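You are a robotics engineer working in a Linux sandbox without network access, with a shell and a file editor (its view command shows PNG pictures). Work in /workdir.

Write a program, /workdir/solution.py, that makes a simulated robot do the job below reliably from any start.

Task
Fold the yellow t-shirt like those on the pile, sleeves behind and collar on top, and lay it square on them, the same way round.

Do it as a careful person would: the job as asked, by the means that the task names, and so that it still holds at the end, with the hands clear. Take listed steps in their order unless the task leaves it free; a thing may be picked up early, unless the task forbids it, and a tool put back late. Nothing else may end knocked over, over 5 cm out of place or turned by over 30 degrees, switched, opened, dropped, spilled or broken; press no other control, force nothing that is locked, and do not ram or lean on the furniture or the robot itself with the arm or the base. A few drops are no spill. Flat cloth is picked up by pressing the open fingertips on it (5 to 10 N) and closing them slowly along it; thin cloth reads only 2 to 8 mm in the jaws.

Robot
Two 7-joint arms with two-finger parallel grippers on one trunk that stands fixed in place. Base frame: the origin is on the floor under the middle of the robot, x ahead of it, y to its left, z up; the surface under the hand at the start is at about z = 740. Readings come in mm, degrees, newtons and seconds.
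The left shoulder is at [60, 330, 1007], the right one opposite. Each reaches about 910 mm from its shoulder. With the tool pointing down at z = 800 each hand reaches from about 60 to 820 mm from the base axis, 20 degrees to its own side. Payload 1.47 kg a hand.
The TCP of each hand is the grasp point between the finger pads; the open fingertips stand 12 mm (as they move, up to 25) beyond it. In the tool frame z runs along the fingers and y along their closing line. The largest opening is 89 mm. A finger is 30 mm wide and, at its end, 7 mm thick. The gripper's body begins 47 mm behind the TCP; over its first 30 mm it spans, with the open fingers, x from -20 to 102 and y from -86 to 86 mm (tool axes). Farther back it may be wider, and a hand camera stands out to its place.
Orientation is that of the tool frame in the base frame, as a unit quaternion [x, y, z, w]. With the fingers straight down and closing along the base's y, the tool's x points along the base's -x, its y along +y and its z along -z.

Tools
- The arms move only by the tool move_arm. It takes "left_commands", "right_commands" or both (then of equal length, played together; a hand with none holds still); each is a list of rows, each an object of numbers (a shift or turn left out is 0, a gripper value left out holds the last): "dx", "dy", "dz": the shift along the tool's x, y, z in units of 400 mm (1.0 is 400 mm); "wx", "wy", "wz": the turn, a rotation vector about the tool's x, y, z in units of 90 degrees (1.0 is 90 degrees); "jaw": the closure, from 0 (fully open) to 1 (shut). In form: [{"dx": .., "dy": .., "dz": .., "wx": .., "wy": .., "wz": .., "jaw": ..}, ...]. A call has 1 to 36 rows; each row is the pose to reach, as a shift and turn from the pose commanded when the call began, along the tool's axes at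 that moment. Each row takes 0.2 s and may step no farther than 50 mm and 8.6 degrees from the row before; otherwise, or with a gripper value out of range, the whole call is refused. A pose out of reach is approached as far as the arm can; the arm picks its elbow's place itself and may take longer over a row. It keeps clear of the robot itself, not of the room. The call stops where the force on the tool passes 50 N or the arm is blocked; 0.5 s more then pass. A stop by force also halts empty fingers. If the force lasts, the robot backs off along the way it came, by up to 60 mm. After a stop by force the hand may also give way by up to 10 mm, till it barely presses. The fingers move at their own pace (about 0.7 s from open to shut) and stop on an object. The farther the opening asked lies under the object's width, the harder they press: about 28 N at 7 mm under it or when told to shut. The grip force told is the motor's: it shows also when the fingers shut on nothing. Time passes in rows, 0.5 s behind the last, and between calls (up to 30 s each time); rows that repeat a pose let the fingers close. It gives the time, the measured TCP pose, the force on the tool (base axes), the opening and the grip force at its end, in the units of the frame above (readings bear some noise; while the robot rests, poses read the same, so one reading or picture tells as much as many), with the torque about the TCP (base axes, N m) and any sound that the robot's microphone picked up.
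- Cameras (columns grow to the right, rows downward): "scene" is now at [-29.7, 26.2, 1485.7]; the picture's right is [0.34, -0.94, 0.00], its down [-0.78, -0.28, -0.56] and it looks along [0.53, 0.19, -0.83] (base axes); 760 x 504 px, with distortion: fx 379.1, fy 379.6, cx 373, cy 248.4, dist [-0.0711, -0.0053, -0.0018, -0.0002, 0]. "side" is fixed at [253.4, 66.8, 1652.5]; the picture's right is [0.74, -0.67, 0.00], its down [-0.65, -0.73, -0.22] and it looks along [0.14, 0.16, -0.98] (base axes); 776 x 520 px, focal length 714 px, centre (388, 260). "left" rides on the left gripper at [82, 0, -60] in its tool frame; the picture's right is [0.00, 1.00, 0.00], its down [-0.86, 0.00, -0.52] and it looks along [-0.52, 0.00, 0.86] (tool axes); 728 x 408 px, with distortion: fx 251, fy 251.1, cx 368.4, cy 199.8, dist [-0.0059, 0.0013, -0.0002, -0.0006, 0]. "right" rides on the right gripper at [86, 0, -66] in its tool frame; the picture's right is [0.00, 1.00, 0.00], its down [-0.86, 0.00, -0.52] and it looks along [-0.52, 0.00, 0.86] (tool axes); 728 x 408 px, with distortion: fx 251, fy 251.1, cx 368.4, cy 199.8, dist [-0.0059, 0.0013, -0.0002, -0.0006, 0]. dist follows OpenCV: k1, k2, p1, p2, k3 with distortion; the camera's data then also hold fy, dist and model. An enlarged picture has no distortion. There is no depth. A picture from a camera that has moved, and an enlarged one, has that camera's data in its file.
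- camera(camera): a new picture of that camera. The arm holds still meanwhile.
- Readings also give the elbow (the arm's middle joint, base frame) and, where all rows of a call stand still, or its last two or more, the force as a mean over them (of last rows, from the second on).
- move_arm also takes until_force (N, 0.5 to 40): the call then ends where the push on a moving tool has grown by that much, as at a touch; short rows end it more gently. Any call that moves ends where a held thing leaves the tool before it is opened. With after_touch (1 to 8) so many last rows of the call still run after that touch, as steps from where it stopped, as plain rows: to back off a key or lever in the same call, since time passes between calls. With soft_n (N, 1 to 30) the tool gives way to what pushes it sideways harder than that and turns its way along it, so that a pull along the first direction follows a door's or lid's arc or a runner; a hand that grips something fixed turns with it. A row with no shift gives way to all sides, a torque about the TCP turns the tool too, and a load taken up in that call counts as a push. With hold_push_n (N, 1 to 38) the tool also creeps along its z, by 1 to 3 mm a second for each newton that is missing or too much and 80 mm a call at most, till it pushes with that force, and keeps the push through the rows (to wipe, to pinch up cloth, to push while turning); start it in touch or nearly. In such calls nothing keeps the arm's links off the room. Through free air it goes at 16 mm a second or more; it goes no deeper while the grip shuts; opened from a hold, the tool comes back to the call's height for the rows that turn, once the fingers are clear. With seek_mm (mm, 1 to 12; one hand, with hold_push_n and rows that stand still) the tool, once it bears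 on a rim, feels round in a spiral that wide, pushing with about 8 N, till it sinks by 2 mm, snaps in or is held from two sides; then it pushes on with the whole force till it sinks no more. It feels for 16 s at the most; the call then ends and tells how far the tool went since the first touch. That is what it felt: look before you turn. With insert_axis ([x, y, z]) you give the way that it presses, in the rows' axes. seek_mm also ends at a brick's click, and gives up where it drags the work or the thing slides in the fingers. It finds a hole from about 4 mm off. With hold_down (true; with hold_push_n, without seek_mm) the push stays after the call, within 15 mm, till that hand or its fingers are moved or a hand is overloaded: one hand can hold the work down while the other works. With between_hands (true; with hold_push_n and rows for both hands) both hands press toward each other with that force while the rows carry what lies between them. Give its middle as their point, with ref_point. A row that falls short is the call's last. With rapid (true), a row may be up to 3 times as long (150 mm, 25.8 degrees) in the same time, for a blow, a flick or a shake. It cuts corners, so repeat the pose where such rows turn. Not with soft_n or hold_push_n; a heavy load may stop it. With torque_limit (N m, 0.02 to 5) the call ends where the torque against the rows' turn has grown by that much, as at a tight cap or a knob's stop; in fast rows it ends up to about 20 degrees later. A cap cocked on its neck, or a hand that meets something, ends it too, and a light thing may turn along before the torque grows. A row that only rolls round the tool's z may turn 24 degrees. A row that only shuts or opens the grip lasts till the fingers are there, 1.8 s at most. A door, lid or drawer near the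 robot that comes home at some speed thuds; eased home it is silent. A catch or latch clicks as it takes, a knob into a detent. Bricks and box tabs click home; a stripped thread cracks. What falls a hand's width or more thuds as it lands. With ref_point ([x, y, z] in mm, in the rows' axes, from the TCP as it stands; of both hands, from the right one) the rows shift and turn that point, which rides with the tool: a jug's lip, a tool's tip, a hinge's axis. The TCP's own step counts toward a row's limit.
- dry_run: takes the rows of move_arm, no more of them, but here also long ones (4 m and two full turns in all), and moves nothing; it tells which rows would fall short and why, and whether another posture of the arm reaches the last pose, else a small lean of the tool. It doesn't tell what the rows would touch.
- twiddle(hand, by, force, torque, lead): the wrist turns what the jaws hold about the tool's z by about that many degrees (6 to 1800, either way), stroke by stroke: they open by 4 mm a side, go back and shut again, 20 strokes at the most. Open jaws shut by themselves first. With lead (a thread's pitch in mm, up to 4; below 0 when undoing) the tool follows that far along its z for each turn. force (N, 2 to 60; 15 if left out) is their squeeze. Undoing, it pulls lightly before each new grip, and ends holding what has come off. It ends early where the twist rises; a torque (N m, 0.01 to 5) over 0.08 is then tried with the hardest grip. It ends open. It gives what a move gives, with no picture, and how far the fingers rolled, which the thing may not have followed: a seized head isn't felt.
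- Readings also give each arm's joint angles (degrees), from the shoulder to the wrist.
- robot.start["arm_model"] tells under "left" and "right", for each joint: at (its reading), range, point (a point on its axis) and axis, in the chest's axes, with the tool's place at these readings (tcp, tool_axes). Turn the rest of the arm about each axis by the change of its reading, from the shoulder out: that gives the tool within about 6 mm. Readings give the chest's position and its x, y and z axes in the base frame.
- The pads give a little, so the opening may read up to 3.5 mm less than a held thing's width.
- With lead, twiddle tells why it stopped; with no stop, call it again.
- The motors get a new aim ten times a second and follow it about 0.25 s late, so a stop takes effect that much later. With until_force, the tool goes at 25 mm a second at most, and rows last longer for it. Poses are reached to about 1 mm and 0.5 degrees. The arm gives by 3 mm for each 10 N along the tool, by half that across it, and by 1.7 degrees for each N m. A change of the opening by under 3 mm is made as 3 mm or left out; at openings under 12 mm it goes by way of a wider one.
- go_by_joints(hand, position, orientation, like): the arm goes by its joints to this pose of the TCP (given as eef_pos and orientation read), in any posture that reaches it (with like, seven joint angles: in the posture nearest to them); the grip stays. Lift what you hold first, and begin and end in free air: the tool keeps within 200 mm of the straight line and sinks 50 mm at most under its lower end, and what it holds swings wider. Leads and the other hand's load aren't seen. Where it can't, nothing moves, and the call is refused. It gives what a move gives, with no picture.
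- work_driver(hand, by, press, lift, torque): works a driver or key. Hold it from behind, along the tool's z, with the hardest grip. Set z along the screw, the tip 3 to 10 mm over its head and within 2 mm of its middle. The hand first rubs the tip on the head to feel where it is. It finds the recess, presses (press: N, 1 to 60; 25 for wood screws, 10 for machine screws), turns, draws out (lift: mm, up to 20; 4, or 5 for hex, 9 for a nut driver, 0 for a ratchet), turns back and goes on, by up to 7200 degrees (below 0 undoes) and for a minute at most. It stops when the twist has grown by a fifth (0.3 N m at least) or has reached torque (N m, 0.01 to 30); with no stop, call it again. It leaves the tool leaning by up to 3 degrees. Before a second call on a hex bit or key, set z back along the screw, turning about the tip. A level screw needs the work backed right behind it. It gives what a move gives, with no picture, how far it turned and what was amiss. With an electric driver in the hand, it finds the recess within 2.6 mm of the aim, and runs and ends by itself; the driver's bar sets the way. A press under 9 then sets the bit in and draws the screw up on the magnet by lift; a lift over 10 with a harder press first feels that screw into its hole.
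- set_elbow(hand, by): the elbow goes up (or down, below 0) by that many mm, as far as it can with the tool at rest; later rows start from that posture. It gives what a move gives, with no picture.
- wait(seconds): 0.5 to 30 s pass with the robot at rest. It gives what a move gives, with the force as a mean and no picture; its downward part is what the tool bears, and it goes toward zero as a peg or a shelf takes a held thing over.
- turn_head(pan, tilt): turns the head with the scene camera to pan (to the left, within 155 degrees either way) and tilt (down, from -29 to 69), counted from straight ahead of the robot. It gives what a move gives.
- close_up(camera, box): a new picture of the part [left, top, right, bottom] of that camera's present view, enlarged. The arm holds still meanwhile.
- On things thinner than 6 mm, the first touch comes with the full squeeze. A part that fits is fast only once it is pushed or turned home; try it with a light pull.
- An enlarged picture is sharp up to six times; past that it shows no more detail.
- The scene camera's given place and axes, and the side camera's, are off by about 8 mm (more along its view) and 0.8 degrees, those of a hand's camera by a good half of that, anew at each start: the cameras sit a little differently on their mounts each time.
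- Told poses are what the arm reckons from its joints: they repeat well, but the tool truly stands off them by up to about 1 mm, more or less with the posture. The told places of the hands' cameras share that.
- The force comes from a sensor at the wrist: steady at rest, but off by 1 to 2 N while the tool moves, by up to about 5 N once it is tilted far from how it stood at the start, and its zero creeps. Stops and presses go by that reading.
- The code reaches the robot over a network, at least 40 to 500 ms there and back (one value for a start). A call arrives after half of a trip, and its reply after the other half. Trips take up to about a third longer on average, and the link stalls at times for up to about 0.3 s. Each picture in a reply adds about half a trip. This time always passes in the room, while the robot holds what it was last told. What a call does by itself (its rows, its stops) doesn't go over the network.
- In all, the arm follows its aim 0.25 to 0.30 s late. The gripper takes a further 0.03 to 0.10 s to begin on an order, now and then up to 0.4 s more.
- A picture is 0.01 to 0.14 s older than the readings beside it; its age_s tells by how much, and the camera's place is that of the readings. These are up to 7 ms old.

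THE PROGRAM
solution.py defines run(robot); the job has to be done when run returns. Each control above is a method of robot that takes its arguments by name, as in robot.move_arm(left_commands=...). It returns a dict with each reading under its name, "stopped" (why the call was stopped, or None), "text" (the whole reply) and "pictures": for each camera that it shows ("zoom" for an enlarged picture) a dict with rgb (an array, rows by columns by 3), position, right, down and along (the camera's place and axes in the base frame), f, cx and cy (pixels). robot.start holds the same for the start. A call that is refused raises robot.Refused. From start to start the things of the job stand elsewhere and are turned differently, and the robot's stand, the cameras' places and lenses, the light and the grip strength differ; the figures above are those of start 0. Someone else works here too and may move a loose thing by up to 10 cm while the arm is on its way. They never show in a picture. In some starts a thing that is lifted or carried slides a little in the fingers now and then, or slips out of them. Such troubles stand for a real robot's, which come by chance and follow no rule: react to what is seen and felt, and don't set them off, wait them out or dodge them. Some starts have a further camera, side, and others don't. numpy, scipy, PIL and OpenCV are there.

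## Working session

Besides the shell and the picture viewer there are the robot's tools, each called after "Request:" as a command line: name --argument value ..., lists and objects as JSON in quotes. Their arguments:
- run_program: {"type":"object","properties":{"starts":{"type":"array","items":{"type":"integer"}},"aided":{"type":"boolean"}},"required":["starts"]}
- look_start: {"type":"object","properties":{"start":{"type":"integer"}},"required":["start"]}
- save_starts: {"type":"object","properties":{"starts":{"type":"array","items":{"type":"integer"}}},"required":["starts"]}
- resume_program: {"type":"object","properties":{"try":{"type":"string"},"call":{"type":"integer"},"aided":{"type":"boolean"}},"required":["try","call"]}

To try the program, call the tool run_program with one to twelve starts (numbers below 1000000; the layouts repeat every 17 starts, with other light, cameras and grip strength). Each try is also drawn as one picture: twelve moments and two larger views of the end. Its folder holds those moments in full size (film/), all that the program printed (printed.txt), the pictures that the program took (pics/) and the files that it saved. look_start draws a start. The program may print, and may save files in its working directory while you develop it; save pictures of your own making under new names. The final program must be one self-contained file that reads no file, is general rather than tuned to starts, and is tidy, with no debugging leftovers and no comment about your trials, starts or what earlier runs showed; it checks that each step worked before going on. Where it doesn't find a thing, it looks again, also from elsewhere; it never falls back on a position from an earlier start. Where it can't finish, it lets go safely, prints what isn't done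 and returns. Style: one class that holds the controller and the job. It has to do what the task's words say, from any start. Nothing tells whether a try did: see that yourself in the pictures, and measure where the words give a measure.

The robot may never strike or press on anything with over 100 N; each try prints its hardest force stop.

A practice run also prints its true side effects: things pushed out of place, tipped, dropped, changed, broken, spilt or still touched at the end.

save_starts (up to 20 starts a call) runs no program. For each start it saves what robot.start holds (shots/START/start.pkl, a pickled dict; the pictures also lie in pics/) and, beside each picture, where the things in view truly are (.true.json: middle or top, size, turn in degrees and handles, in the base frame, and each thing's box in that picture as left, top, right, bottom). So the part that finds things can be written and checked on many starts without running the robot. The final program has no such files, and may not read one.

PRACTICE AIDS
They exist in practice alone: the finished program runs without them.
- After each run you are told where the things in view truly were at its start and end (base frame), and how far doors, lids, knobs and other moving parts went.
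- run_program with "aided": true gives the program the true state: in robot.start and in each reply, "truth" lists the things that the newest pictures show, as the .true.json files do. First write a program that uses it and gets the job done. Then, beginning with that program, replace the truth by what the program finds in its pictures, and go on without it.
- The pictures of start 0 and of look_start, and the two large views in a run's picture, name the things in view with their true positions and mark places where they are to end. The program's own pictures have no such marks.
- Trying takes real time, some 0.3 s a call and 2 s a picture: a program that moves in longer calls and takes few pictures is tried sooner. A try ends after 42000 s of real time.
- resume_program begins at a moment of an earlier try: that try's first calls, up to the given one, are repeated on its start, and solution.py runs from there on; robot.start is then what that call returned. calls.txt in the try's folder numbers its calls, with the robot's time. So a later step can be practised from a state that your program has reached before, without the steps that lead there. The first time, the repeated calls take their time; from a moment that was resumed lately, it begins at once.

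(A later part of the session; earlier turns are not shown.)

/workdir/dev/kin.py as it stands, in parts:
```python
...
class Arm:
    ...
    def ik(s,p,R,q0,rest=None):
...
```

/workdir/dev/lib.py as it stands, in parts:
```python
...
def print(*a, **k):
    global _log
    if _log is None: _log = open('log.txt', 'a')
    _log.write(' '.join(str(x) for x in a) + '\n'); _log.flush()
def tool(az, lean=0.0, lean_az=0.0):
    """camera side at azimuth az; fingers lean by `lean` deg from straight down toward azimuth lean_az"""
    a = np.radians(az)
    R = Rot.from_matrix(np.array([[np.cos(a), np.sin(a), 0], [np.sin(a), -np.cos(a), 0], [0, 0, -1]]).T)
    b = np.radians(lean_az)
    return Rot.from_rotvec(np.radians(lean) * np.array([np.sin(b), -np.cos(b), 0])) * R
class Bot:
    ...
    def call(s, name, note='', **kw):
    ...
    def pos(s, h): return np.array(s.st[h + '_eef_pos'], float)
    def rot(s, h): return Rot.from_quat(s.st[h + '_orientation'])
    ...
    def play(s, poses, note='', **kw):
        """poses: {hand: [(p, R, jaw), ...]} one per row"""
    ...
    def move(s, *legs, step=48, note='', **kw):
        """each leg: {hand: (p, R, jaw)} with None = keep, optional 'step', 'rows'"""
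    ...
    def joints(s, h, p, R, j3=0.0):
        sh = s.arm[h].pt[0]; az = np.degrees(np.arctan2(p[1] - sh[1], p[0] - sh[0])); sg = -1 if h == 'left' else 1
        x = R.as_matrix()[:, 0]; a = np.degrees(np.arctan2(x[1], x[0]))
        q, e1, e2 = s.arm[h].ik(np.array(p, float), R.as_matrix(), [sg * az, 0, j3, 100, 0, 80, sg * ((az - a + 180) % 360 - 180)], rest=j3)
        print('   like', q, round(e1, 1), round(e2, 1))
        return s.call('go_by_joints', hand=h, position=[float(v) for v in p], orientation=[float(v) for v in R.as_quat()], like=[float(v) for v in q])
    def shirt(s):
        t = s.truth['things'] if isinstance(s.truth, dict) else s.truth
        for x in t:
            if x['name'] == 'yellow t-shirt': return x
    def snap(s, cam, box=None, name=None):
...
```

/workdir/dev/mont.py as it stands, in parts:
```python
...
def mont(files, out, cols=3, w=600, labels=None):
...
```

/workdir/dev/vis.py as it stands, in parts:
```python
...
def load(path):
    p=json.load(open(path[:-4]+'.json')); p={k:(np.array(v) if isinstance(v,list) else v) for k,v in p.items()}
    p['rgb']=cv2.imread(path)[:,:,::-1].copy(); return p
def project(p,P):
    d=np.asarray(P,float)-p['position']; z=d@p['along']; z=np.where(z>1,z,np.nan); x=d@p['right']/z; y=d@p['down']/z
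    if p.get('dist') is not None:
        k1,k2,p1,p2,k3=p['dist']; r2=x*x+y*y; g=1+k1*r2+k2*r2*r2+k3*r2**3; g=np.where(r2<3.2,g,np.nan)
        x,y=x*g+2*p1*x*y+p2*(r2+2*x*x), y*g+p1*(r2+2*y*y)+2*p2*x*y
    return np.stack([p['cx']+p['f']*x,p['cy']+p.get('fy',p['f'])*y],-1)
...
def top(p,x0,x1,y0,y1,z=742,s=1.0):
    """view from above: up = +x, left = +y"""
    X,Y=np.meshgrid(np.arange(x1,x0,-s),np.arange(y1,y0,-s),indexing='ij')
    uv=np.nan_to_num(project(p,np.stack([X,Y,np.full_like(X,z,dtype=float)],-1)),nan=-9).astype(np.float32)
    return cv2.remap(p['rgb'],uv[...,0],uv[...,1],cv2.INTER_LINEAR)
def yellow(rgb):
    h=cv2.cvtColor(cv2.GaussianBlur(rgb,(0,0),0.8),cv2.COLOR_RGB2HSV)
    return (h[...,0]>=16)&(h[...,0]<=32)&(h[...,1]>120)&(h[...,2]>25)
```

```bash
cd /workdir; for d in runs/005*; do echo $d $(grep clock $d/log.txt | cut -c1-17) $(grep -c "out of reach" $d/log.txt); done; cat runs/005_start0/log.txt | grep -v truth | cut -c1-200
```

```text
runs/005_start0 clock 1798421542. clock 1798421619. 0
runs/005_start1 clock 1798421538. clock 1798421607. 0
runs/005_start10 clock 1798421541. clock 1798421640. 0
runs/005_start12 clock 1798421540. clock 1798421615. 0
runs/005_start13 clock 1798421584. clock 1798421651. 0
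runs/005_start14 clock 1798421589. clock 1798421675. 0
runs/005_start16 clock 1798421587. clock 1798421654. 0
runs/005_start3 clock 1798421542. clock 1798421611. 0
runs/005_start4 clock 1798421541. clock 1798421609. 0
runs/005_start5 clock 1798421589. clock 1798421655. 0
runs/005_start7 clock 1798421589. clock 1798421657. 0
runs/005_start8 clock 1798421581. clock 1798421661. 0
clock 1798421542.324833
   like [ -9.   -5.7  -0.  117.8   0.   67.9  -9.1] 0.0 0.0
#1 go_by_joints  wall 12/12 t=3.5 stop=None []
      r [499.8, -400.3, 1000.4] F [0.0, -0.1, 0.1] gap 88.8 0.0 q [-7, -6, -2, 118, 0, 68, -9]
   like [  4.4 -16.2  -0.  128.2   0.   68.    4.4] 0.0 0.0
#2 go_by_joints  wall 13/25 t=7.2 stop=None []
      l [450.1, 299.9, 999.6] F [0.0, -0.1, -0.2] gap 88.8 0.1 q [4, -16, 1, 128, 0, 68, 4]
#3 turn_head  wall 5/30 t=8.6 stop=None []
#4 camera  wall 2/32 t=None stop=None []
#5 move_arm  wall 5/37 t=10.1 stop=None []
      l [419.8, 300.2, 949.9] F [-0.1, -0.2, -0.1] gap 0.0 22.4 q [4, -20, 1, 140, 0, 60, 4]
      r [448.8, -501.6, 790.6] F [0.2, 0.0, 0.3] gap 0.0 21.5 q [-14, 10, -9, 138, 3, 32, -26]
#6 close_up  wall 2/40 t=None stop=None 
#7 close_up  wall 3/42 t=None stop=None 
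#8 move_arm  wall 7/49 t=12.1 stop=None []
      l [620.2, 249.9, 880.8] F [0.2, -0.2, -0.4] gap 0.0 22.6 q [6, 23, 3, 101, -1, 56, 9]
      r [700.3, -397.6, 789.9] F [-0.1, 0.1, 0.1] gap 0.0 21.2 q [-3, 46, -4, 81, 3, 54, -8]
#9 close_up  wall 2/51 t=None stop=None 
#10 close_up  wall 2/53 t=None stop=None 
#11 move_arm  wall 8/61 t=14.3 stop=None []
      l [449.8, -0.0, 999.9] F [0.2, 0.0, 0.0] gap 0.0 22.8 q [26, 7, 16, 103, -2, 70, 42]
      r [449.5, -351.2, 1049.5] F [-0.2, 0.0, 0.3] gap 0.0 21.3 q [0, -17, -3, 121, -1, 76, -2]
#12 close_up  wall 3/64 t=None stop=None 
#13 close_up  wall 3/66 t=None stop=None 
#14 move_arm  wall 9/75 t=17.3 stop=None []
      l [301.1, 549.9, 1049.4] F [0.0, -0.3, -0.1] gap 88.8 0.0 q [2, -38, -33, 130, -20, 83, -22]
      r [300.6, -600.5, 1050.0] F [0.1, 0.1, -0.1] gap 88.8 0.1 q [-13, -27, -29, 125, -13, 79, -36]
#15 camera  wall 2/77 t=None stop=None []
clock 1798421619.8203225
```

```bash
cd /workdir; python3 -c "
import sys,pickle; sys.path.insert(0,'dev')
from vis import *; from mont import mont
ims=[]
for s in (0,10,13):
  for k in range(3):
    for h in ('left','right'):
        p,t,st=pickle.load(open(f'runs/005_start{s}/cal{k}{h}.pkl','rb'))
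        im=p['rgb'][:,:,::-1].copy(); c=np.array(st[h+'_eef_pos'])
        for dx in (-15,15):
          for dy in (-7,7):
            for dz in (-24.6,0):
              u=project(p,c+[dx,dy,dz]); cv2.circle(im,(int(u[0]),int(u[1])),4,(0,0,255),-1)
        ims.append(im)
mont(ims,'dev/view/m.png',6,320)
"
```

```text
(no output)
```

View /workdir/dev/view/m.png

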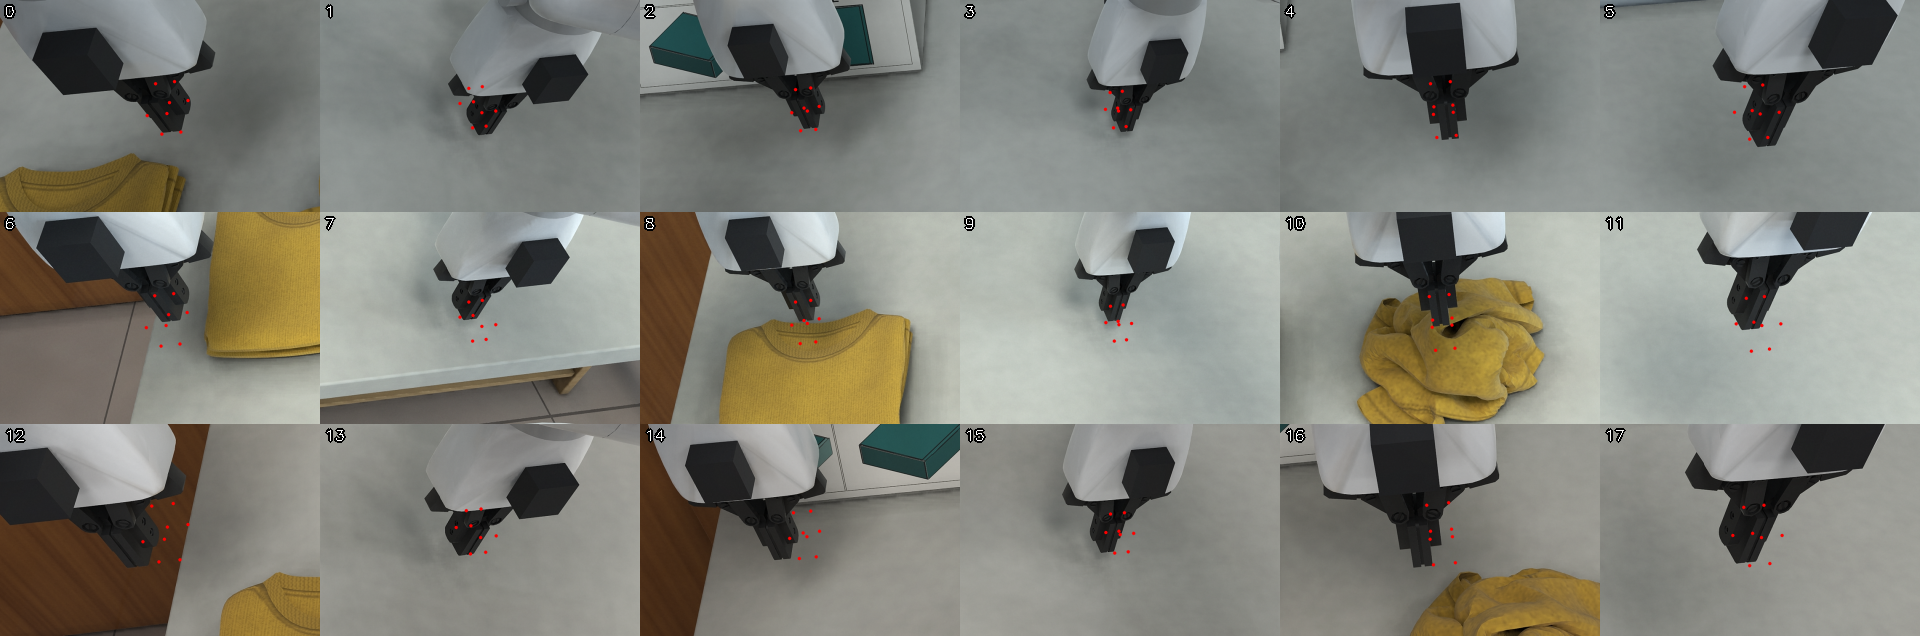

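```bash
cd /workdir; cat >> dev/vis.py <<'EOF'
from scipy.spatial.transform import Rotation as Rot
from scipy.optimize import least_squares
def find_tip(p,tcp,R,tip=24.6):
    """pixel at which the middle of the shut fingertips' end shows"""
    box=np.array([[x,y,z] for x in(-15,15) for y in(-7,7) for z in(tip-22,tip)])
    uv=project(p,tcp+R.apply(box)); c=project(p,tcp+R.apply([0,0,tip])); s=p['f']/np.linalg.norm(tcp-p['position'])
    n=int(40*s); t=np.zeros((2*n,2*n),np.uint8); q=uv-c+n
    cv2.fillConvexPoly(t,cv2.convexHull(np.round(q*8).astype(np.int32)),1,shift=3)
    d=cv2.distanceTransform(1-t,cv2.DIST_L2,5); di=cv2.distanceTransform(t,cv2.DIST_L2,5)
    low=np.arange(2*n)[:,None]>q[:,1].max()-14*s
    inside=(t>0)&low&(di<4*s); ring=(t==0)&(d<4*s)&low
    T=(inside/inside.sum()-ring/ring.sum()).astype(np.float32)
    g=cv2.GaussianBlur(p['rgb'],(0,0),1).max(2).astype(np.float32); ref=np.percentile(g,70)
    dark=np.clip((0.7*ref-g)/(0.35*ref),0,1).astype(np.float32)
    r=cv2.matchTemplate(dark,T,cv2.TM_CCORR)
    Y,X=np.indices(r.shape); r[np.hypot(X+n-c[0],Y+n-c[1])>50*s]=-1
    j,i=np.unravel_index(r.argmax(),r.shape)
    return np.array([i+n,j+n],float),float(r.max())
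def corrected(p,c):
    q=dict(p); R=Rot.from_rotvec(np.radians(c[3:])); q['position']=p['position']+c[:3]
    for k in('right','down','along'): q[k]=R.apply(p[k])
    return q
def calibrate(obs):
    def res(c):
        return np.concatenate([(project(corrected(p,c),P)-u)*np.linalg.norm(P-p['position'])/p['f']/0.7 for p,P,u in obs]+[c/[8,8,8,.8,.8,.8]])
    r=least_squares(res,np.zeros(6),loss='soft_l1',f_scale=2.0)
    return r.x,r.fun[:-6].reshape(-1,2)*0.7
EOF
python3 -c "
import sys,pickle; sys.path.insert(0,'dev')
from vis import *; from mont import mont
np.set_printoptions(precision=1,suppress=True,linewidth=200)
ims=[]
for s in (0, 1, 3, 4, 5, 7, 8, 10, 12, 13, 14, 16):
  obs=[];sc=[]
  for k in range(3):
    for h in ('left','right'):
        p,t,st=pickle.load(open(f'runs/005_start{s}/cal{k}{h}.pkl','rb'))
        c=np.array(st[h+'_eef_pos']); R=Rot.from_quat(st[h+'_orientation'])
        u,q=find_tip(p,c,R); sc.append(round(q,2))
        if q>0.6: obs.append((p,c+R.apply([0,0,24.6]),u))
  c,r=calibrate(obs)
  p,t,st=pickle.load(open(f'runs/005_start{s}/clear.pkl','rb')); p=corrected(p,c)
  pile=[x for x in t if 'folded' in x['name']][0]['centre']
  im=top(p,pile[0]-150,pile[0]+150,pile[1]-150,pile[1]+150,775,0.5); m=yellow(im)
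  n,l,stt,cen=cv2.connectedComponentsWithStats(m.astype(np.uint8)); b=stt[l[300,300]]
  print(s,sc,c,'res',np.hypot(*r.T),'pile x',150-b[1]/2,150-(b[1]+b[3])/2,'y',150-b[0]/2,150-(b[0]+b[2])/2)
"
```

```text
0 [0.94, 0.93, 0.85, 0.88, 0.72, 0.96] [ 6.6 -0.4 -0.2 -0.3  0.2  0.7] res [0.2 0.2 0.5 0.3 0.3 0.3] pile x 101.0 -119.0 y 91.5 -102.5Traceback (most recent call last):
  File "<string>", line 16, in <module>
    pile=[x for x in t if 'folded' in x['name']][0]['centre']
         ~~~~~~~~~~~~~~~~~~~~~~~~~~~~~~~~~~~~~~~^^^
IndexError: list index out of range
```

```bash
cd /workdir; cat > dev/t_cal.py <<'EOF'
import sys,pickle; sys.path.insert(0,'dev')
from vis import *; from mont import mont
np.set_printoptions(precision=1,suppress=True,linewidth=200)
ims=[]
for s in (0, 1, 3, 4, 5, 7, 8, 10, 12, 13, 14, 16):
  obs=[];sc=[]
  for k in range(3):
    for h in ('left','right'):
        p,t,st=pickle.load(open(f'runs/005_start{s}/cal{k}{h}.pkl','rb'))
        c=np.array(st[h+'_eef_pos']); R=Rot.from_quat(st[h+'_orientation'])
        u,q=find_tip(p,c,R); sc.append(round(q,2))
        if q>0.6: obs.append((p,c+R.apply([0,0,24.6]),u))
  c,r=calibrate(obs)
  p,t,st=pickle.load(open(f'runs/005_start{s}/clear.pkl','rb')); p=corrected(p,c)
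  pile=json.load(open(f'shots/{s}/pics/000_scene.true.json'))['things'][1]['centre']
  im=top(p,pile[0]-150,pile[0]+150,pile[1]-150,pile[1]+150,775,0.5); m=yellow(im)
  n,l,stt,cen=cv2.connectedComponentsWithStats(m.astype(np.uint8)); b=stt[l[300,300]]
  print(s,sc,c,'res',np.hypot(*r.T),'pile x',150-b[1]/2,150-(b[1]+b[3])/2,'y',150-b[0]/2,150-(b[0]+b[2])/2)
  ims.append(im[:,:,::-1].copy())
mont(ims,'dev/view/m.png',6,260)
EOF
python3 dev/t_cal.py
```

```text
0 [0.94, 0.93, 0.85, 0.88, 0.72, 0.96] [ 6.6 -0.4 -0.2 -0.3  0.2  0.7] res [0.2 0.2 0.5 0.3 0.3 0.3] pile x 101.0 -119.0 y 91.5 -102.5
1 [0.48, 0.93, 0.83, 0.89, 0.41, 0.95] [-0.5  5.4 -0.6  0.3  0.2 -0.1] res [0.  0.  0.1 0.1] pile x 101.0 -124.5 y 91.5 -92.0
3 [0.5, 0.92, 0.81, 0.86, 0.69, 0.94] [-5.2 -0.1 -0.4  0.1 -0.9 -0. ] res [0.4 0.4 0.4 0.4 0.6] pile x 103.0 -121.0 y 92.5 -91.0
4 [0.75, 0.93, 0.83, 0.86, 0.58, 0.96] [-1.4 -2.7 -2.2  0.5  0.   0.4] res [0.2 0.3 0.2 0.4 0.2] pile x 102.5 -122.5 y 92.0 -94.0
5 [0.5, 0.93, 0.84, 0.9, 0.74, 0.96] [ 8.5  0.6 -4.7  0.6 -0.6 -0.2] res [0.2 0.1 0.1 0.3 0.3] pile x 102.0 -120.5 y 92.5 -90.5
7 [0.37, 0.9, 0.84, 0.84, 0.7, 0.89] [-13.7  -7.3   9.5  -0.2   0.9  -1.1] res [1.  0.1 1.  0.4 0.4] pile x 103.0 -118.0 y 91.5 -90.5
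8 [0.9, 0.92, 0.83, 0.88, 0.7, 0.94] [ 3.4  5.5  7.2 -1.  -0.1  0.5] res [0.5 0.5 0.2 0.3 0.8 0.1] pile x 103.0 -120.0 y 92.5 -97.5
10 [0.87, 0.93, 0.68, 0.87, 0.5, 0.93] [-11.6  -1.5   3.2  -0.    0.9  -0. ] res [0.2 0.3 0.  0.4 0.2] pile x 100.5 -126.5 y 91.0 -93.5
12 [0.83, 0.94, 0.81, 0.89, 0.7, 0.95] [-3.3  2.7  1.8  0.9  0.1  0.1] res [0.5 0.2 0.4 0.2 0.4 0.2] pile x 101.5 -122.0 y 91.0 -94.0
13 [0.45, 0.94, 0.87, 0.89, 0.76, 0.96] [ 8.1 -6.6 -9.3 -0.4  0.  -0.5] res [0.5 0.3 0.3 0.8 0.7] pile x 103.5 -119.0 y 94.0 -91.0
14 [0.83, 0.93, 0.82, 0.86, 0.66, 0.94] [-8.2 -7.3 -0.5  0.1  0.5 -0.3] res [0.5 0.2 0.5 0.2 0.2 0.2] pile x 103.0 -118.5 y 92.0 -93.5
16 [0.89, 0.93, 0.67, 0.88, 0.41, 0.94] [ 3.2  0.4  6.3 -0.  -0.8 -1.1] res [0.4 0.2 0.4 0.1 0.3] pile x 104.0 -125.5 y 93.0 -94.0
```

View /workdir/dev/view/m.png

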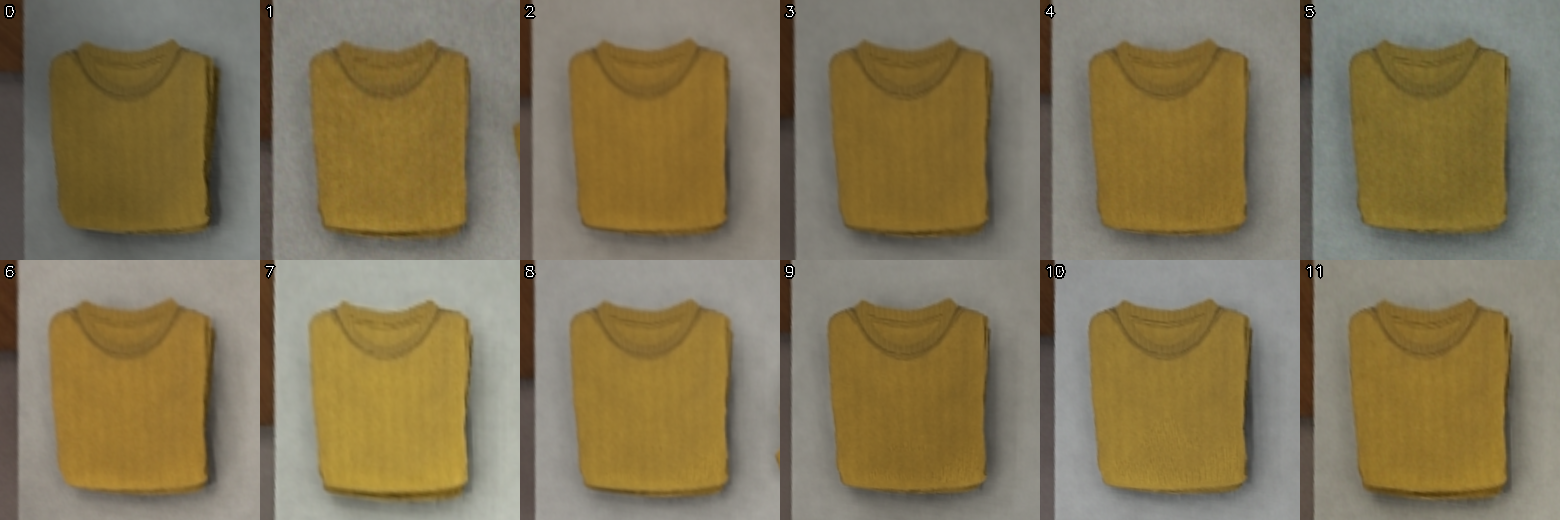

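```bash
cd /workdir; cat > dev/lib2.py <<'EOF'
from lib import *
from lib import print
TABLE=740.0; TIP=24.6
SH={'left':np.array([60,330,1007.]),'right':np.array([60,-330,1007.])}
def unit(v): v=np.asarray(v,float); return v/np.linalg.norm(v)
def azim(v): return np.degrees(np.arctan2(v[1],v[0]))
def dirv(a): return np.array([np.cos(np.radians(a)),np.sin(np.radians(a))])
def wrap(a): return (a+180)%360-180
def tcp(tip,R): return np.asarray(tip,float)-R.apply([0,0,TIP])
def wrist(h,tip,R):
    """stretch of the arm (mm, shoulder to wrist) and the roll of the last joint"""
    z=R.apply([0,0,1]); d=tcp(tip,R)-247*z-SH[h]; al=d@z; u=d-al*z
    return np.hypot(al,np.linalg.norm(u)-76), np.degrees(np.arctan2(u@R.apply([0,1,0]),u@R.apply([1,0,0])))
def free_pose(h,tip,az,lim=600):
    phi=azim(np.asarray(tip)-SH[h]); best=None
    for L in range(0,91,3):
        R=tool(az,L,phi); w=wrist(h,tip,R)[0]
        if w<=lim: return R
        if best is None or w<best[0]: best=(w,R)
    return best[1]
def grasp_pose(h,xy,closing,tol=45,prefer=None):
    best=None; tip=np.r_[xy[:2],TABLE]
    for flip in (90,-90):
        for dev in range(-tol,tol+1,5):
            az=wrap(closing+flip+dev)
            for L in range(0,46,5):
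                R=tool(az,L,az); w,roll=wrist(h,tip,R)
                c=abs(dev)+0.8*L+max(0,w-615)*2+max(0,abs(roll)-110)*2+(0.15*abs(wrap(az-prefer)) if prefer is not None else 0)
                if w<640 and abs(roll)<150 and (best is None or c<best[0]): best=(c,az,L)
    return best[1:] if best else None
class Bot2(Bot):
    def tip(s,h): return s.pos(h)+s.rot(h).apply([0,0,TIP])
    def az(s,h):
        R=s.rot(h); z=R.apply([0,0,1]); up=Rot.align_vectors([[0,0,-1]],[z])[0]
        phi=azim(s.pos(h)-SH[h]); return phi+wrap(azim((up*R).apply([1,0,0]))-phi)
    def go(s,*legs,step=48,note='',**kw):
        """legs: {hand:(tip,az,jaw,lean)}; None keeps; lean None = least radial lean that reaches"""
        hands=[h for h in H if any(h in l for l in legs)]
        cur={h:[s.tip(h),s.az(h),s.jaw[h],s.rot(h)] for h in hands}; poses={h:[] for h in hands}; rapid=False
        for l in legs:
            st=l.get('step',step); rapid|=st>49; turn=8.0 if st<=49 else 24; lim=49.5 if st<=49 else 149
            tg={}; n=l.get('rows',1)
            for h in hands:
                p0,a0,j0,R0=cur[h]; t=(tuple(l.get(h,()))+(None,)*4)[:4]
                p1=p0 if t[0] is None else np.array(t[0],float); a1=a0 if t[1] is None else t[1]; j1=j0 if t[2] is None else t[2]
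                phi=azim(p1-SH[h]); a1=phi+wrap(a1-phi)
                if t[3]=='keep' or (t[0] is None and t[1] is None): R1=R0; a1=a0
                else: R1=free_pose(h,p1,a1) if t[3] is None else tool(a1,t[3],a1)
                tg[h]=[p1,a1,j1,R1]; n=max(n,np.ceil(np.linalg.norm(p1-p0)/st-1e-6))
            n=int(n)
            while True:
                rows={}; ok=True
                for h in hands:
                    (p0,a0,j0,R0),(p1,a1,j1,R1)=cur[h],tg[h]
                    w0=(R0*tool(a0).inv()).as_rotvec(); w1=(R1*tool(a1).inv()).as_rotvec(); rr=[]
                    for k in range(n+1):
                        f=k/n; R=Rot.from_rotvec(w0+(w1-w0)*f)*tool(a0+(a1-a0)*f); rr.append((tcp(p0+(p1-p0)*f,R),R,j0+(j1-j0)*f))
                    ok&=all(np.linalg.norm(a[0]-b[0])<=lim and np.degrees((a[1].inv()*b[1]).magnitude())<=turn for a,b in zip(rr,rr[1:])); rows[h]=rr[1:]
                if ok: break
                n+=1
            for h in hands: poses[h]+=rows[h]; cur[h]=tg[h]
        if rapid: kw['rapid']=True
        return s.play(poses,note,**kw)
    def setup(s):
        s.joints('right',[480,-480,850],tool(0)); s.joints('left',[600,200,950],tool(0))
        s.call('turn_head',pan=-10,tilt=52); s.cal=np.zeros(6); s.sc=s.snap('scene'); obs=[]
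        for l,r in (([600,200,920],[520,-500,800]),([520,50,950],[680,-400,800]),([500,100,1050],[450,-300,1050])):
            s.move({'left':(l,None,1),'right':(r,None,1)},{'rows':1},step=120)
            for h in H:
                u=project(s.sc,s.tip(h)); p=s.snap('scene',box=[u[0]-63,u[1]-42,u[0]+63,u[1]+42])
                u,q=find_tip(p,s.pos(h),s.rot(h))
                if q>0.6: obs.append((p,s.tip(h),u))
        s.cal,r=calibrate(obs); print('cal',s.cal,np.hypot(*r.T)); s.sc=corrected(s.sc,s.cal); s.k=0
    def look(s,pts=None,name=''):
        box=None
        if pts is not None:
            u=project(s.sc,pts); lo,hi=np.nanmin(u,0),np.nanmax(u,0); box=[max(0,lo[0]),max(0,lo[1]),min(760,hi[0]),min(504,hi[1])]
        p=corrected(s.snap('scene',box=box),s.cal); s.k+=1
        pickle.dump((p,s.truth,{k:v for k,v in s.st.items() if k not in('pictures','arm_model','truth')}),open(f'v{s.k:02d}_{name}.pkl','wb'))
        return p
    def cloth(s,name='',area=None,z=744):
        x0,x1,y0,y1=area or (s.front-30,s.front+620,-750,s.pile[1]-105)
        p=s.look([[x,y,TABLE] for x in(x0,x1) for y in(y0,y1)],name)
        im=top(p,x0,x1,y0,y1,z,1.0); m=cv2.morphologyEx(yellow(im).astype(np.uint8),cv2.MORPH_OPEN,np.ones((3,3)))
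        n,l,st,c=cv2.connectedComponentsWithStats(m); m=l==1+np.argmax(st[1:,4])
        I,J=np.nonzero(m); return np.c_[x1-I,y1-J].astype(float)
    def tip_grasp(s,pts,d,inset=14):
        """grasp point just inside the end of the cloth that lies farthest along d"""
        e=pts[np.argmax(pts@d)]; near=pts[np.linalg.norm(pts-e,axis=1)<45]; v=unit(e-near.mean(0))
        near=near[np.linalg.norm(near-e,axis=1)<28]; e2=near[near@v>(near@v).max()-2*inset].mean(0)
        return e2+v*((near@v).max()-inset-e2@v),v,e
    def pinch(s,h,xy,closing,opening=30,hover=28,press=1.8,prefer=None,tol=45):
        az,L=grasp_pose(h,xy,closing,tol,prefer); j=1-opening/89; drop=15*np.sin(np.radians(L))
        print('   pinch',h,xy,'az',az,'lean',L)
        s.go({h:(np.r_[xy,TABLE+110],az,j,L),'step':130},{h:(np.r_[xy,TABLE+hover+drop],az,j,L),'step':60},note='approach')
        R=s.rot(h); p=s.pos(h); n=int(np.ceil((hover+4)/5))
        s.play({h:[(p-[0,0,5*k],R,j) for k in range(1,n+1)]},'touch',until_force=4)
        p=s.pos(h)-[0,0,press]; print('   touch height',s.tip(h)[2]-drop-TABLE)
        s.play({h:[(p,R,j)]+[(p,R,j+(1-j)*k/3) for k in(1,2,3)]+[(p,R,1)]},'close')
        return s.st[h+'_finger_gap']
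EOF
cat > solution.py <<'EOF'
import sys; sys.path.insert(0, '/workdir/dev')
from lib2 import *
from lib import print
PARK={'left':([330,480,1020],20),'right':([330,-620,1020],-20)}
def run(robot):
    b = Bot2(robot); b.pile=np.array([x for x in b.truth if 'folded' in x['name']][0]['centre']); b.front=b.pile[0]-192
    var=int(b.shirt()['centre'][0]+b.shirt()['centre'][1])%4; print('var',var)
    opening=[20,30,30,40][var]
    b.setup()
    b.go({h:(*PARK[h],0.7) for h in H},step=130)
    xw=max(450,b.front+170); yl=min(b.pile[1]-150,120)
    pts=b.cloth('heap',(b.front,b.front+600,-350,b.pile[1]-100))
    cen=pts.mean(0); d=unit(pts[np.argmax(np.linalg.norm(pts-cen,axis=1))]-cen)
    g,v,e=b.tip_grasp(pts,d,12)
    for it in range(3):
        b.pinch('right',g,azim(v)+90,20 if it==0 else opening,hover=35 if it==0 else 25,tol=90)
        b.go({'right':(np.r_[g,TABLE+100],None,None,'keep'),'step':50},{'right':([xw,yl-30,TABLE+640],b.az('right')),'step':110},{'rows':2},note='lift')
        b.look([[x,y,z] for x in (xw-100,xw+100) for y in (yl-230,yl+170) for z in (TABLE,TABLE+450)],'hang')
        b.go({'right':([xw,yl-380,TABLE+270],-45),'step':65},{'right':([xw,yl-650,TABLE+25],-90),'step':65},note='lay rope')
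        pts=b.cloth('rope'); hand=b.tip('right')[:2]
        g,v,e=b.tip_grasp(pts,unit(pts[np.argmax(np.linalg.norm(pts-hand,axis=1))]-hand)); L=np.linalg.norm(g-hand); print('rope',L,g,v)
        if L>500: break
        b.go({'right':(None,None,0.55),'rows':2},{'right':(np.r_[hand,TABLE+130],None,None,'keep'),'step':60},note='release')
    b.pinch('left',g,azim(v)+90,opening,hover=25,prefer=-90)
    yc=yl-L/2; xh=b.front+400 if b.front<320 else b.front+350
    def both(x,z,W,y=None): y=yc if y is None else y; return {'left':([x,y+W/2,z],-90),'right':([x,y-W/2,z],-90)}
    b.go({'left':(np.r_[g,TABLE+80],None,None,'keep'),'right':(np.r_[hand,TABLE+80],None,None,'keep')},dict(both(xh,TABLE+440,L-15),step=80),{'rows':2},note='lift diagonal')
    b.look([[xh,y,z] for y in (yc-330,yc+330) for z in (TABLE,TABLE+480)],'diag')
    xn=max(b.front+10,300)
    b.go(both(xh-60,TABLE+300,L-15),both(xn,TABLE+25,L-15),note='lay diagonal')
    pts=b.cloth('diagflat')
    g,v,e=b.tip_grasp(pts,np.array([1.,0])); hem='left' if g[1]>yc else 'right'; other='right' if hem=='left' else 'left'
    W=np.linalg.norm(g-b.tip(other)[:2]); print('tip',g,v,'hem in',hem,'span',W)
    b.go({hem:(None,None,0.5),'rows':2},{hem:(b.tip(hem)+[0,0,110],None,None,'keep'),'step':60},note='release')
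    b.pinch(hem,g,azim(g-b.tip(other)[:2])+90,opening,hover=25,tol=90,prefer=-90)
    yc=yl-270; xh=max(b.front,280)+430
    b.go({h:(b.tip(h)+[0,0,70],None,None,'keep') for h in H},dict(both(xh,TABLE+490,W-10),step=80),{'rows':2},note='lift sleeves')
    b.look([[xh,y,z] for y in (yc-330,yc+330) for z in (TABLE,TABLE+520)],'sleeves')
    xn=max(b.front+40,300)
    b.go(both(xh-50,TABLE+370,W-10),both(xn,TABLE+20,W-10),note='lay sleeves')
    b.go({h:(None,None,0.5) for h in H}|{'rows':2},{h:(b.tip(h)+[0,0,120],None,None,'keep') for h in H}|{'step':60},{h:PARK[h] for h in H}|{'step':140},note='release')
    b.cloth('flat')
    print('clock', time.time())
EOF
cat > dev/fake.py <<'EOF'
"""Kinematic stand-in for the robot, to catch refused rows, unreachable poses and crashes before a real try."""
import pickle, json, sys, numpy as np, cv2
from scipy.spatial.transform import Rotation as Rot
sys.path.insert(0,'/workdir/dev')
from kin import Arm
class Fake:
    class Refused(Exception): pass
    def __init__(s,n):
        s.start=pickle.load(open(f'/workdir/shots/{n}/start.pkl','rb')); s.start['truth']=json.load(open(f'/workdir/shots/{n}/pics/000_scene.true.json'))['things']
        s.st={k:v for k,v in s.start.items() if k not in('pictures','arm_model')}; s.st['text']=''
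        s.arm={h:Arm(s.start['arm_model'][h],np.array(s.start['chest position'])) for h in('left','right')}
    def reply(s,**k): return dict(s.st,pictures={},**k)
    def put(s,h,p,R,q0=None):
        q,e1,e2=s.arm[h].ik(p,R.as_matrix(),s.st[h+'_joint angles'] if q0 is None else q0,rest=0.0)
        s.st[h+'_joint angles']=q.tolist(); s.st[h+'_eef_pos']=list(np.round(p,1)); s.st[h+'_orientation']=list(R.as_quat())
        if e1>2 or e2>1: s.st['text']+=f'SHORT {h} {np.round(p)} {e1:.0f} {e2:.0f} q {np.round(q)}\n'
    def move_arm(s,left_commands=None,right_commands=None,rapid=False,**k):
        s.st['text']=''
        for h,rows in(('left',left_commands),('right',right_commands)):
            if not rows: continue
            assert len(rows)<=36
            p0=np.array(s.st[h+'_eef_pos']);R0=Rot.from_quat(s.st[h+'_orientation']); pp,Rp=p0,R0
            for r in rows:
                p=p0+R0.apply([400*r.get(a,0) for a in('dx','dy','dz')]); R=R0*Rot.from_rotvec([90*r.get(a,0) for a in('wx','wy','wz')],degrees=True)
                f=3 if rapid else 1
                if np.linalg.norm(p-pp)>50*f or np.degrees((Rp.inv()*R).magnitude())>8.6*f: raise s.Refused(f'{h} step')
                s.put(h,p,R); pp,Rp=p,R
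            s.st[h+'_finger_gap']=max(2,89*(1-rows[-1]['jaw'])); n=len(rows)
        s.st['t']=round(s.st['t']+0.2*n+0.8,1); return s.reply()
    def go_by_joints(s,hand,position,orientation,like): s.st['text']=''; s.put(hand,np.array(position),Rot.from_quat(orientation),like); return s.reply()
    def turn_head(s,**k): return s.reply()
    def wait(s,**k): return s.reply()
    def camera(s,camera): return dict(text='',stopped=None,pictures={camera:s.start['pictures'][camera]})
    def close_up(s,camera,box): return dict(text='',stopped=None,pictures={'zoom':s.start['pictures'][camera]})
EOF
cat > dev/t_fake.py <<'EOF'
import sys,os; sys.path[:0]=['/workdir','/workdir/dev']; os.makedirs('/tmp/f',exist_ok=True); os.chdir('/tmp/f'); open('log.txt','w')
import numpy as np, solution, lib2, fake
def cloth(s,name='',area=None,z=744):
    X,Y=np.meshgrid(np.arange(100,1100,3.),np.arange(-800,500,3.)); P=np.c_[X.ravel(),Y.ravel()]
    if name=='heap': c=np.array(s.shirt()['centre'][:2]); return P[(np.linalg.norm(P-c,axis=1)<90)|(np.linalg.norm(P-s.shirt()['own_corners'][3][:2],axis=1)<20)]
    r=s.tip('right')[:2]; Q=P-r
    if name=='rope': return P[(abs(Q[:,0])<(590-Q[:,1])*0.4)&(Q[:,1]>0)]
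    return P[(Q[:,0]>0)&(Q[:,0]<Q[:,1]*0.9)&(Q[:,0]<(560-Q[:,1])*1.9)]
lib2.Bot2.cloth=cloth; lib2.find_tip=lambda p,c,R:(lib2.project(p,c+R.apply([0,0,24.6])),1)
for n in sys.argv[1:]: lib2.print('=====',n); solution.run(fake.Fake(int(n)))
EOF
python3 dev/t_fake.py 0 3 7 10 1; grep -E "====|SHORT|pinch|rope |tip " /tmp/f/log.txt | cut -c1-330; tail -32 /tmp/f/log.txt | grep -v truth | cut -c1-150
```

```text
===== 0
   pinch right [428.1 262.6] az 102.24311453807991 lean 5
#20 move_arm lay rope wall 0/0 t=19.2 stop=None ['']
rope 571.0148993762805 [450.3  41. ] [0. 1.]
   pinch left [450.3  41. ] az -91.6737510522122 lean 0
tip [626.1 -66.6] [1.  0.1] hem in left span 498.39849092209727
   pinch left [626.1 -66.6] az -130.86312717251315 lean 0
===== 3
   pinch right [489.5   8.3] az -65.9440155477131 lean 0
#20 move_arm lay rope wall 0/1 t=18.8 stop=None ['']
rope 572.0283097453479 [450. -13.] [0. 1.]
   pinch left [450. -13.] az -92.28300810829103 lean 0
tip [ 626.4 -122.2] [1.  0.2] hem in left span 498.8453013076231
   pinch left [ 626.4 -122.2] az -105.86334764065771 lean 25
===== 7
   pinch right [324.6  23.3] az 121.36935700541449 lean 0
#20 move_arm lay rope wall 0/0 t=19.0 stop=None ['']
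rope 572.0283097453479 [450. -13.] [0. 1.]
   pinch left [450. -13.] az -92.28300810829103 lean 0
tip [ 626.4 -122.2] [1.  0.2] hem in left span 498.8453013076231
   pinch left [ 626.4 -122.2] az -105.86334764065771 lean 25
===== 10
   pinch right [553.5  97.5] az 110.17316011786943 lean 0
#20 move_arm lay rope wall 0/0 t=18.8 stop=None ['']
rope 572.0283097453479 [570.  38.] [0. 1.]
   pinch left [570.  38.] az -92.28300810829103 lean 0
tip [737.3 -70.7] [1.  0.2] hem in left span 499.81943280405835
   pinch left [737.3 -70.7] az 19.0977537710356 lean 45
===== 1
   pinch right [566.6  73.8] az 104.05627345470475 lean 0
#20 move_arm lay rope wall 0/1 t=18.8 stop=None ['']
rope 574.0 [520. -10.] [0. 1.]
   pinch left [520. -10.] az -90.0 lean 0
tip [ 686.1 -123.6] [1.  0.1] hem in left span 498.3984909220973
   pinch left [ 686.1 -123.6] az -85.86312717251315 lean 35
      l [np.float64(520.0), np.float64(-10.0), np.float64(757.8)] F [0.0, 0.0, 0.0] gap 2 0.1 q [36, 36, 0, 104, 0, 41, -54]
#24 move_arm lift diagonal wall 0/1 t=27.6 stop=None ['']
      l [np.float64(686.7), np.float64(64.1), np.float64(1199.9)] F [0.0, 0.0, 0.0] gap 2 0.1 q [23, 16, 0, 73, 0, 55, -67]
      r [np.float64(688.1), np.float64(-497.3), np.float64(1201.3)] F [0.0, 0.0, 0.0] gap 2 0.1 q [-15, 14, 0, 72, 0, 64, 75]
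#25 close_up  wall 0/1 t=None stop=None 
#26 move_arm lay diagonal wall 0/1 t=31.0 stop=None ['']
      l [np.float64(360.0), np.float64(58.5), np.float64(789.6)] F [0.0, 0.0, 0.0] gap 2 0.1 q [42, 7, 0, 142, 0, 31, -48]
      r [np.float64(360.0), np.float64(-500.5), np.float64(789.6)] F [0.0, 0.0, 0.0] gap 2 0.1 q [-30, -3, 0, 154, 0, 28, 60]
tip [ 686.1 -123.6] [1.  0.1] hem in left span 498.3984909220973
#27 move_arm release wall 0/1 t=32.6 stop=None ['']
      l [np.float64(360.0), np.float64(58.5), np.float64(899.6)] F [0.0, 0.0, 0.0] gap 44.5 0.1 q [42, -7, 0, 137, 0, 51, -48]
   pinch left [ 686.1 -123.6] az -85.86312717251315 lean 35
#28 move_arm approach wall 0/1 t=34.4 stop=None ['']
      l [np.float64(685.1), np.float64(-109.5), np.float64(793.8)] F [0.0, 0.0, 0.0] gap 40.0 0.1 q [29, 61, 0, 60, 42, 46, -83]
#29 move_arm touch wall 0/1 t=36.4 stop=None ['']
      l [np.float64(685.1), np.float64(-109.5), np.float64(763.8)] F [0.0, 0.0, 0.0] gap 40.0 0.1 q [29, 65, 0, 59, 43, 45, -85]
   touch height -4.95478683477495
#30 move_arm close wall 0/1 t=38.2 stop=None ['']
      l [np.float64(685.1), np.float64(-109.5), np.float64(762.0)] F [0.0, 0.0, 0.0] gap 2 0.1 q [29, 65, 0, 59, 43, 45, -85]
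#31 move_arm lift sleeves wall 0/1 t=41.4 stop=None ['']
      l [np.float64(760.9), np.float64(47.9), np.float64(1243.4)] F [0.0, 0.0, 0.0] gap 2 0.1 q [22, 22, 0, 71, 0, 29, -68]
      r [np.float64(762.0), np.float64(-445.2), np.float64(1246.5)] F [0.0, 0.0, 0.0] gap 2 0.1 q [-9, 17, 0, 72, 0, 43, 81]
#32 close_up  wall 0/1 t=None stop=None 
#33 move_arm lay sleeves wall 0/1 t=45.2 stop=None ['']
      l [np.float64(390.0), np.float64(40.2), np.float64(784.6)] F [0.0, 0.0, 0.0] gap 2 0.1 q [41, 13, 0, 135, 0, 32, -49]
      r [np.float64(390.0), np.float64(-448.2), np.float64(784.6)] F [0.0, 0.0, 0.0] gap 2 0.1 q [-20, -1, 0, 154, 0, 27, 70]
#34 move_arm release wall 0/2 t=47.8 stop=None ['']
      l [np.float64(330.0), np.float64(480.0), np.float64(1044.6)] F [0.0, 0.0, 0.0] gap 44.5 0.1 q [-29, -34, 0, 134, 0, 79, -9]
      r [np.float64(330.0), np.float64(-620.0), np.float64(1044.6)] F [0.0, 0.0, 0.0] gap 44.5 0.1 q [-47, -16, 0, 121, 0, 75, -27]
clock 1798421898.8247821
```

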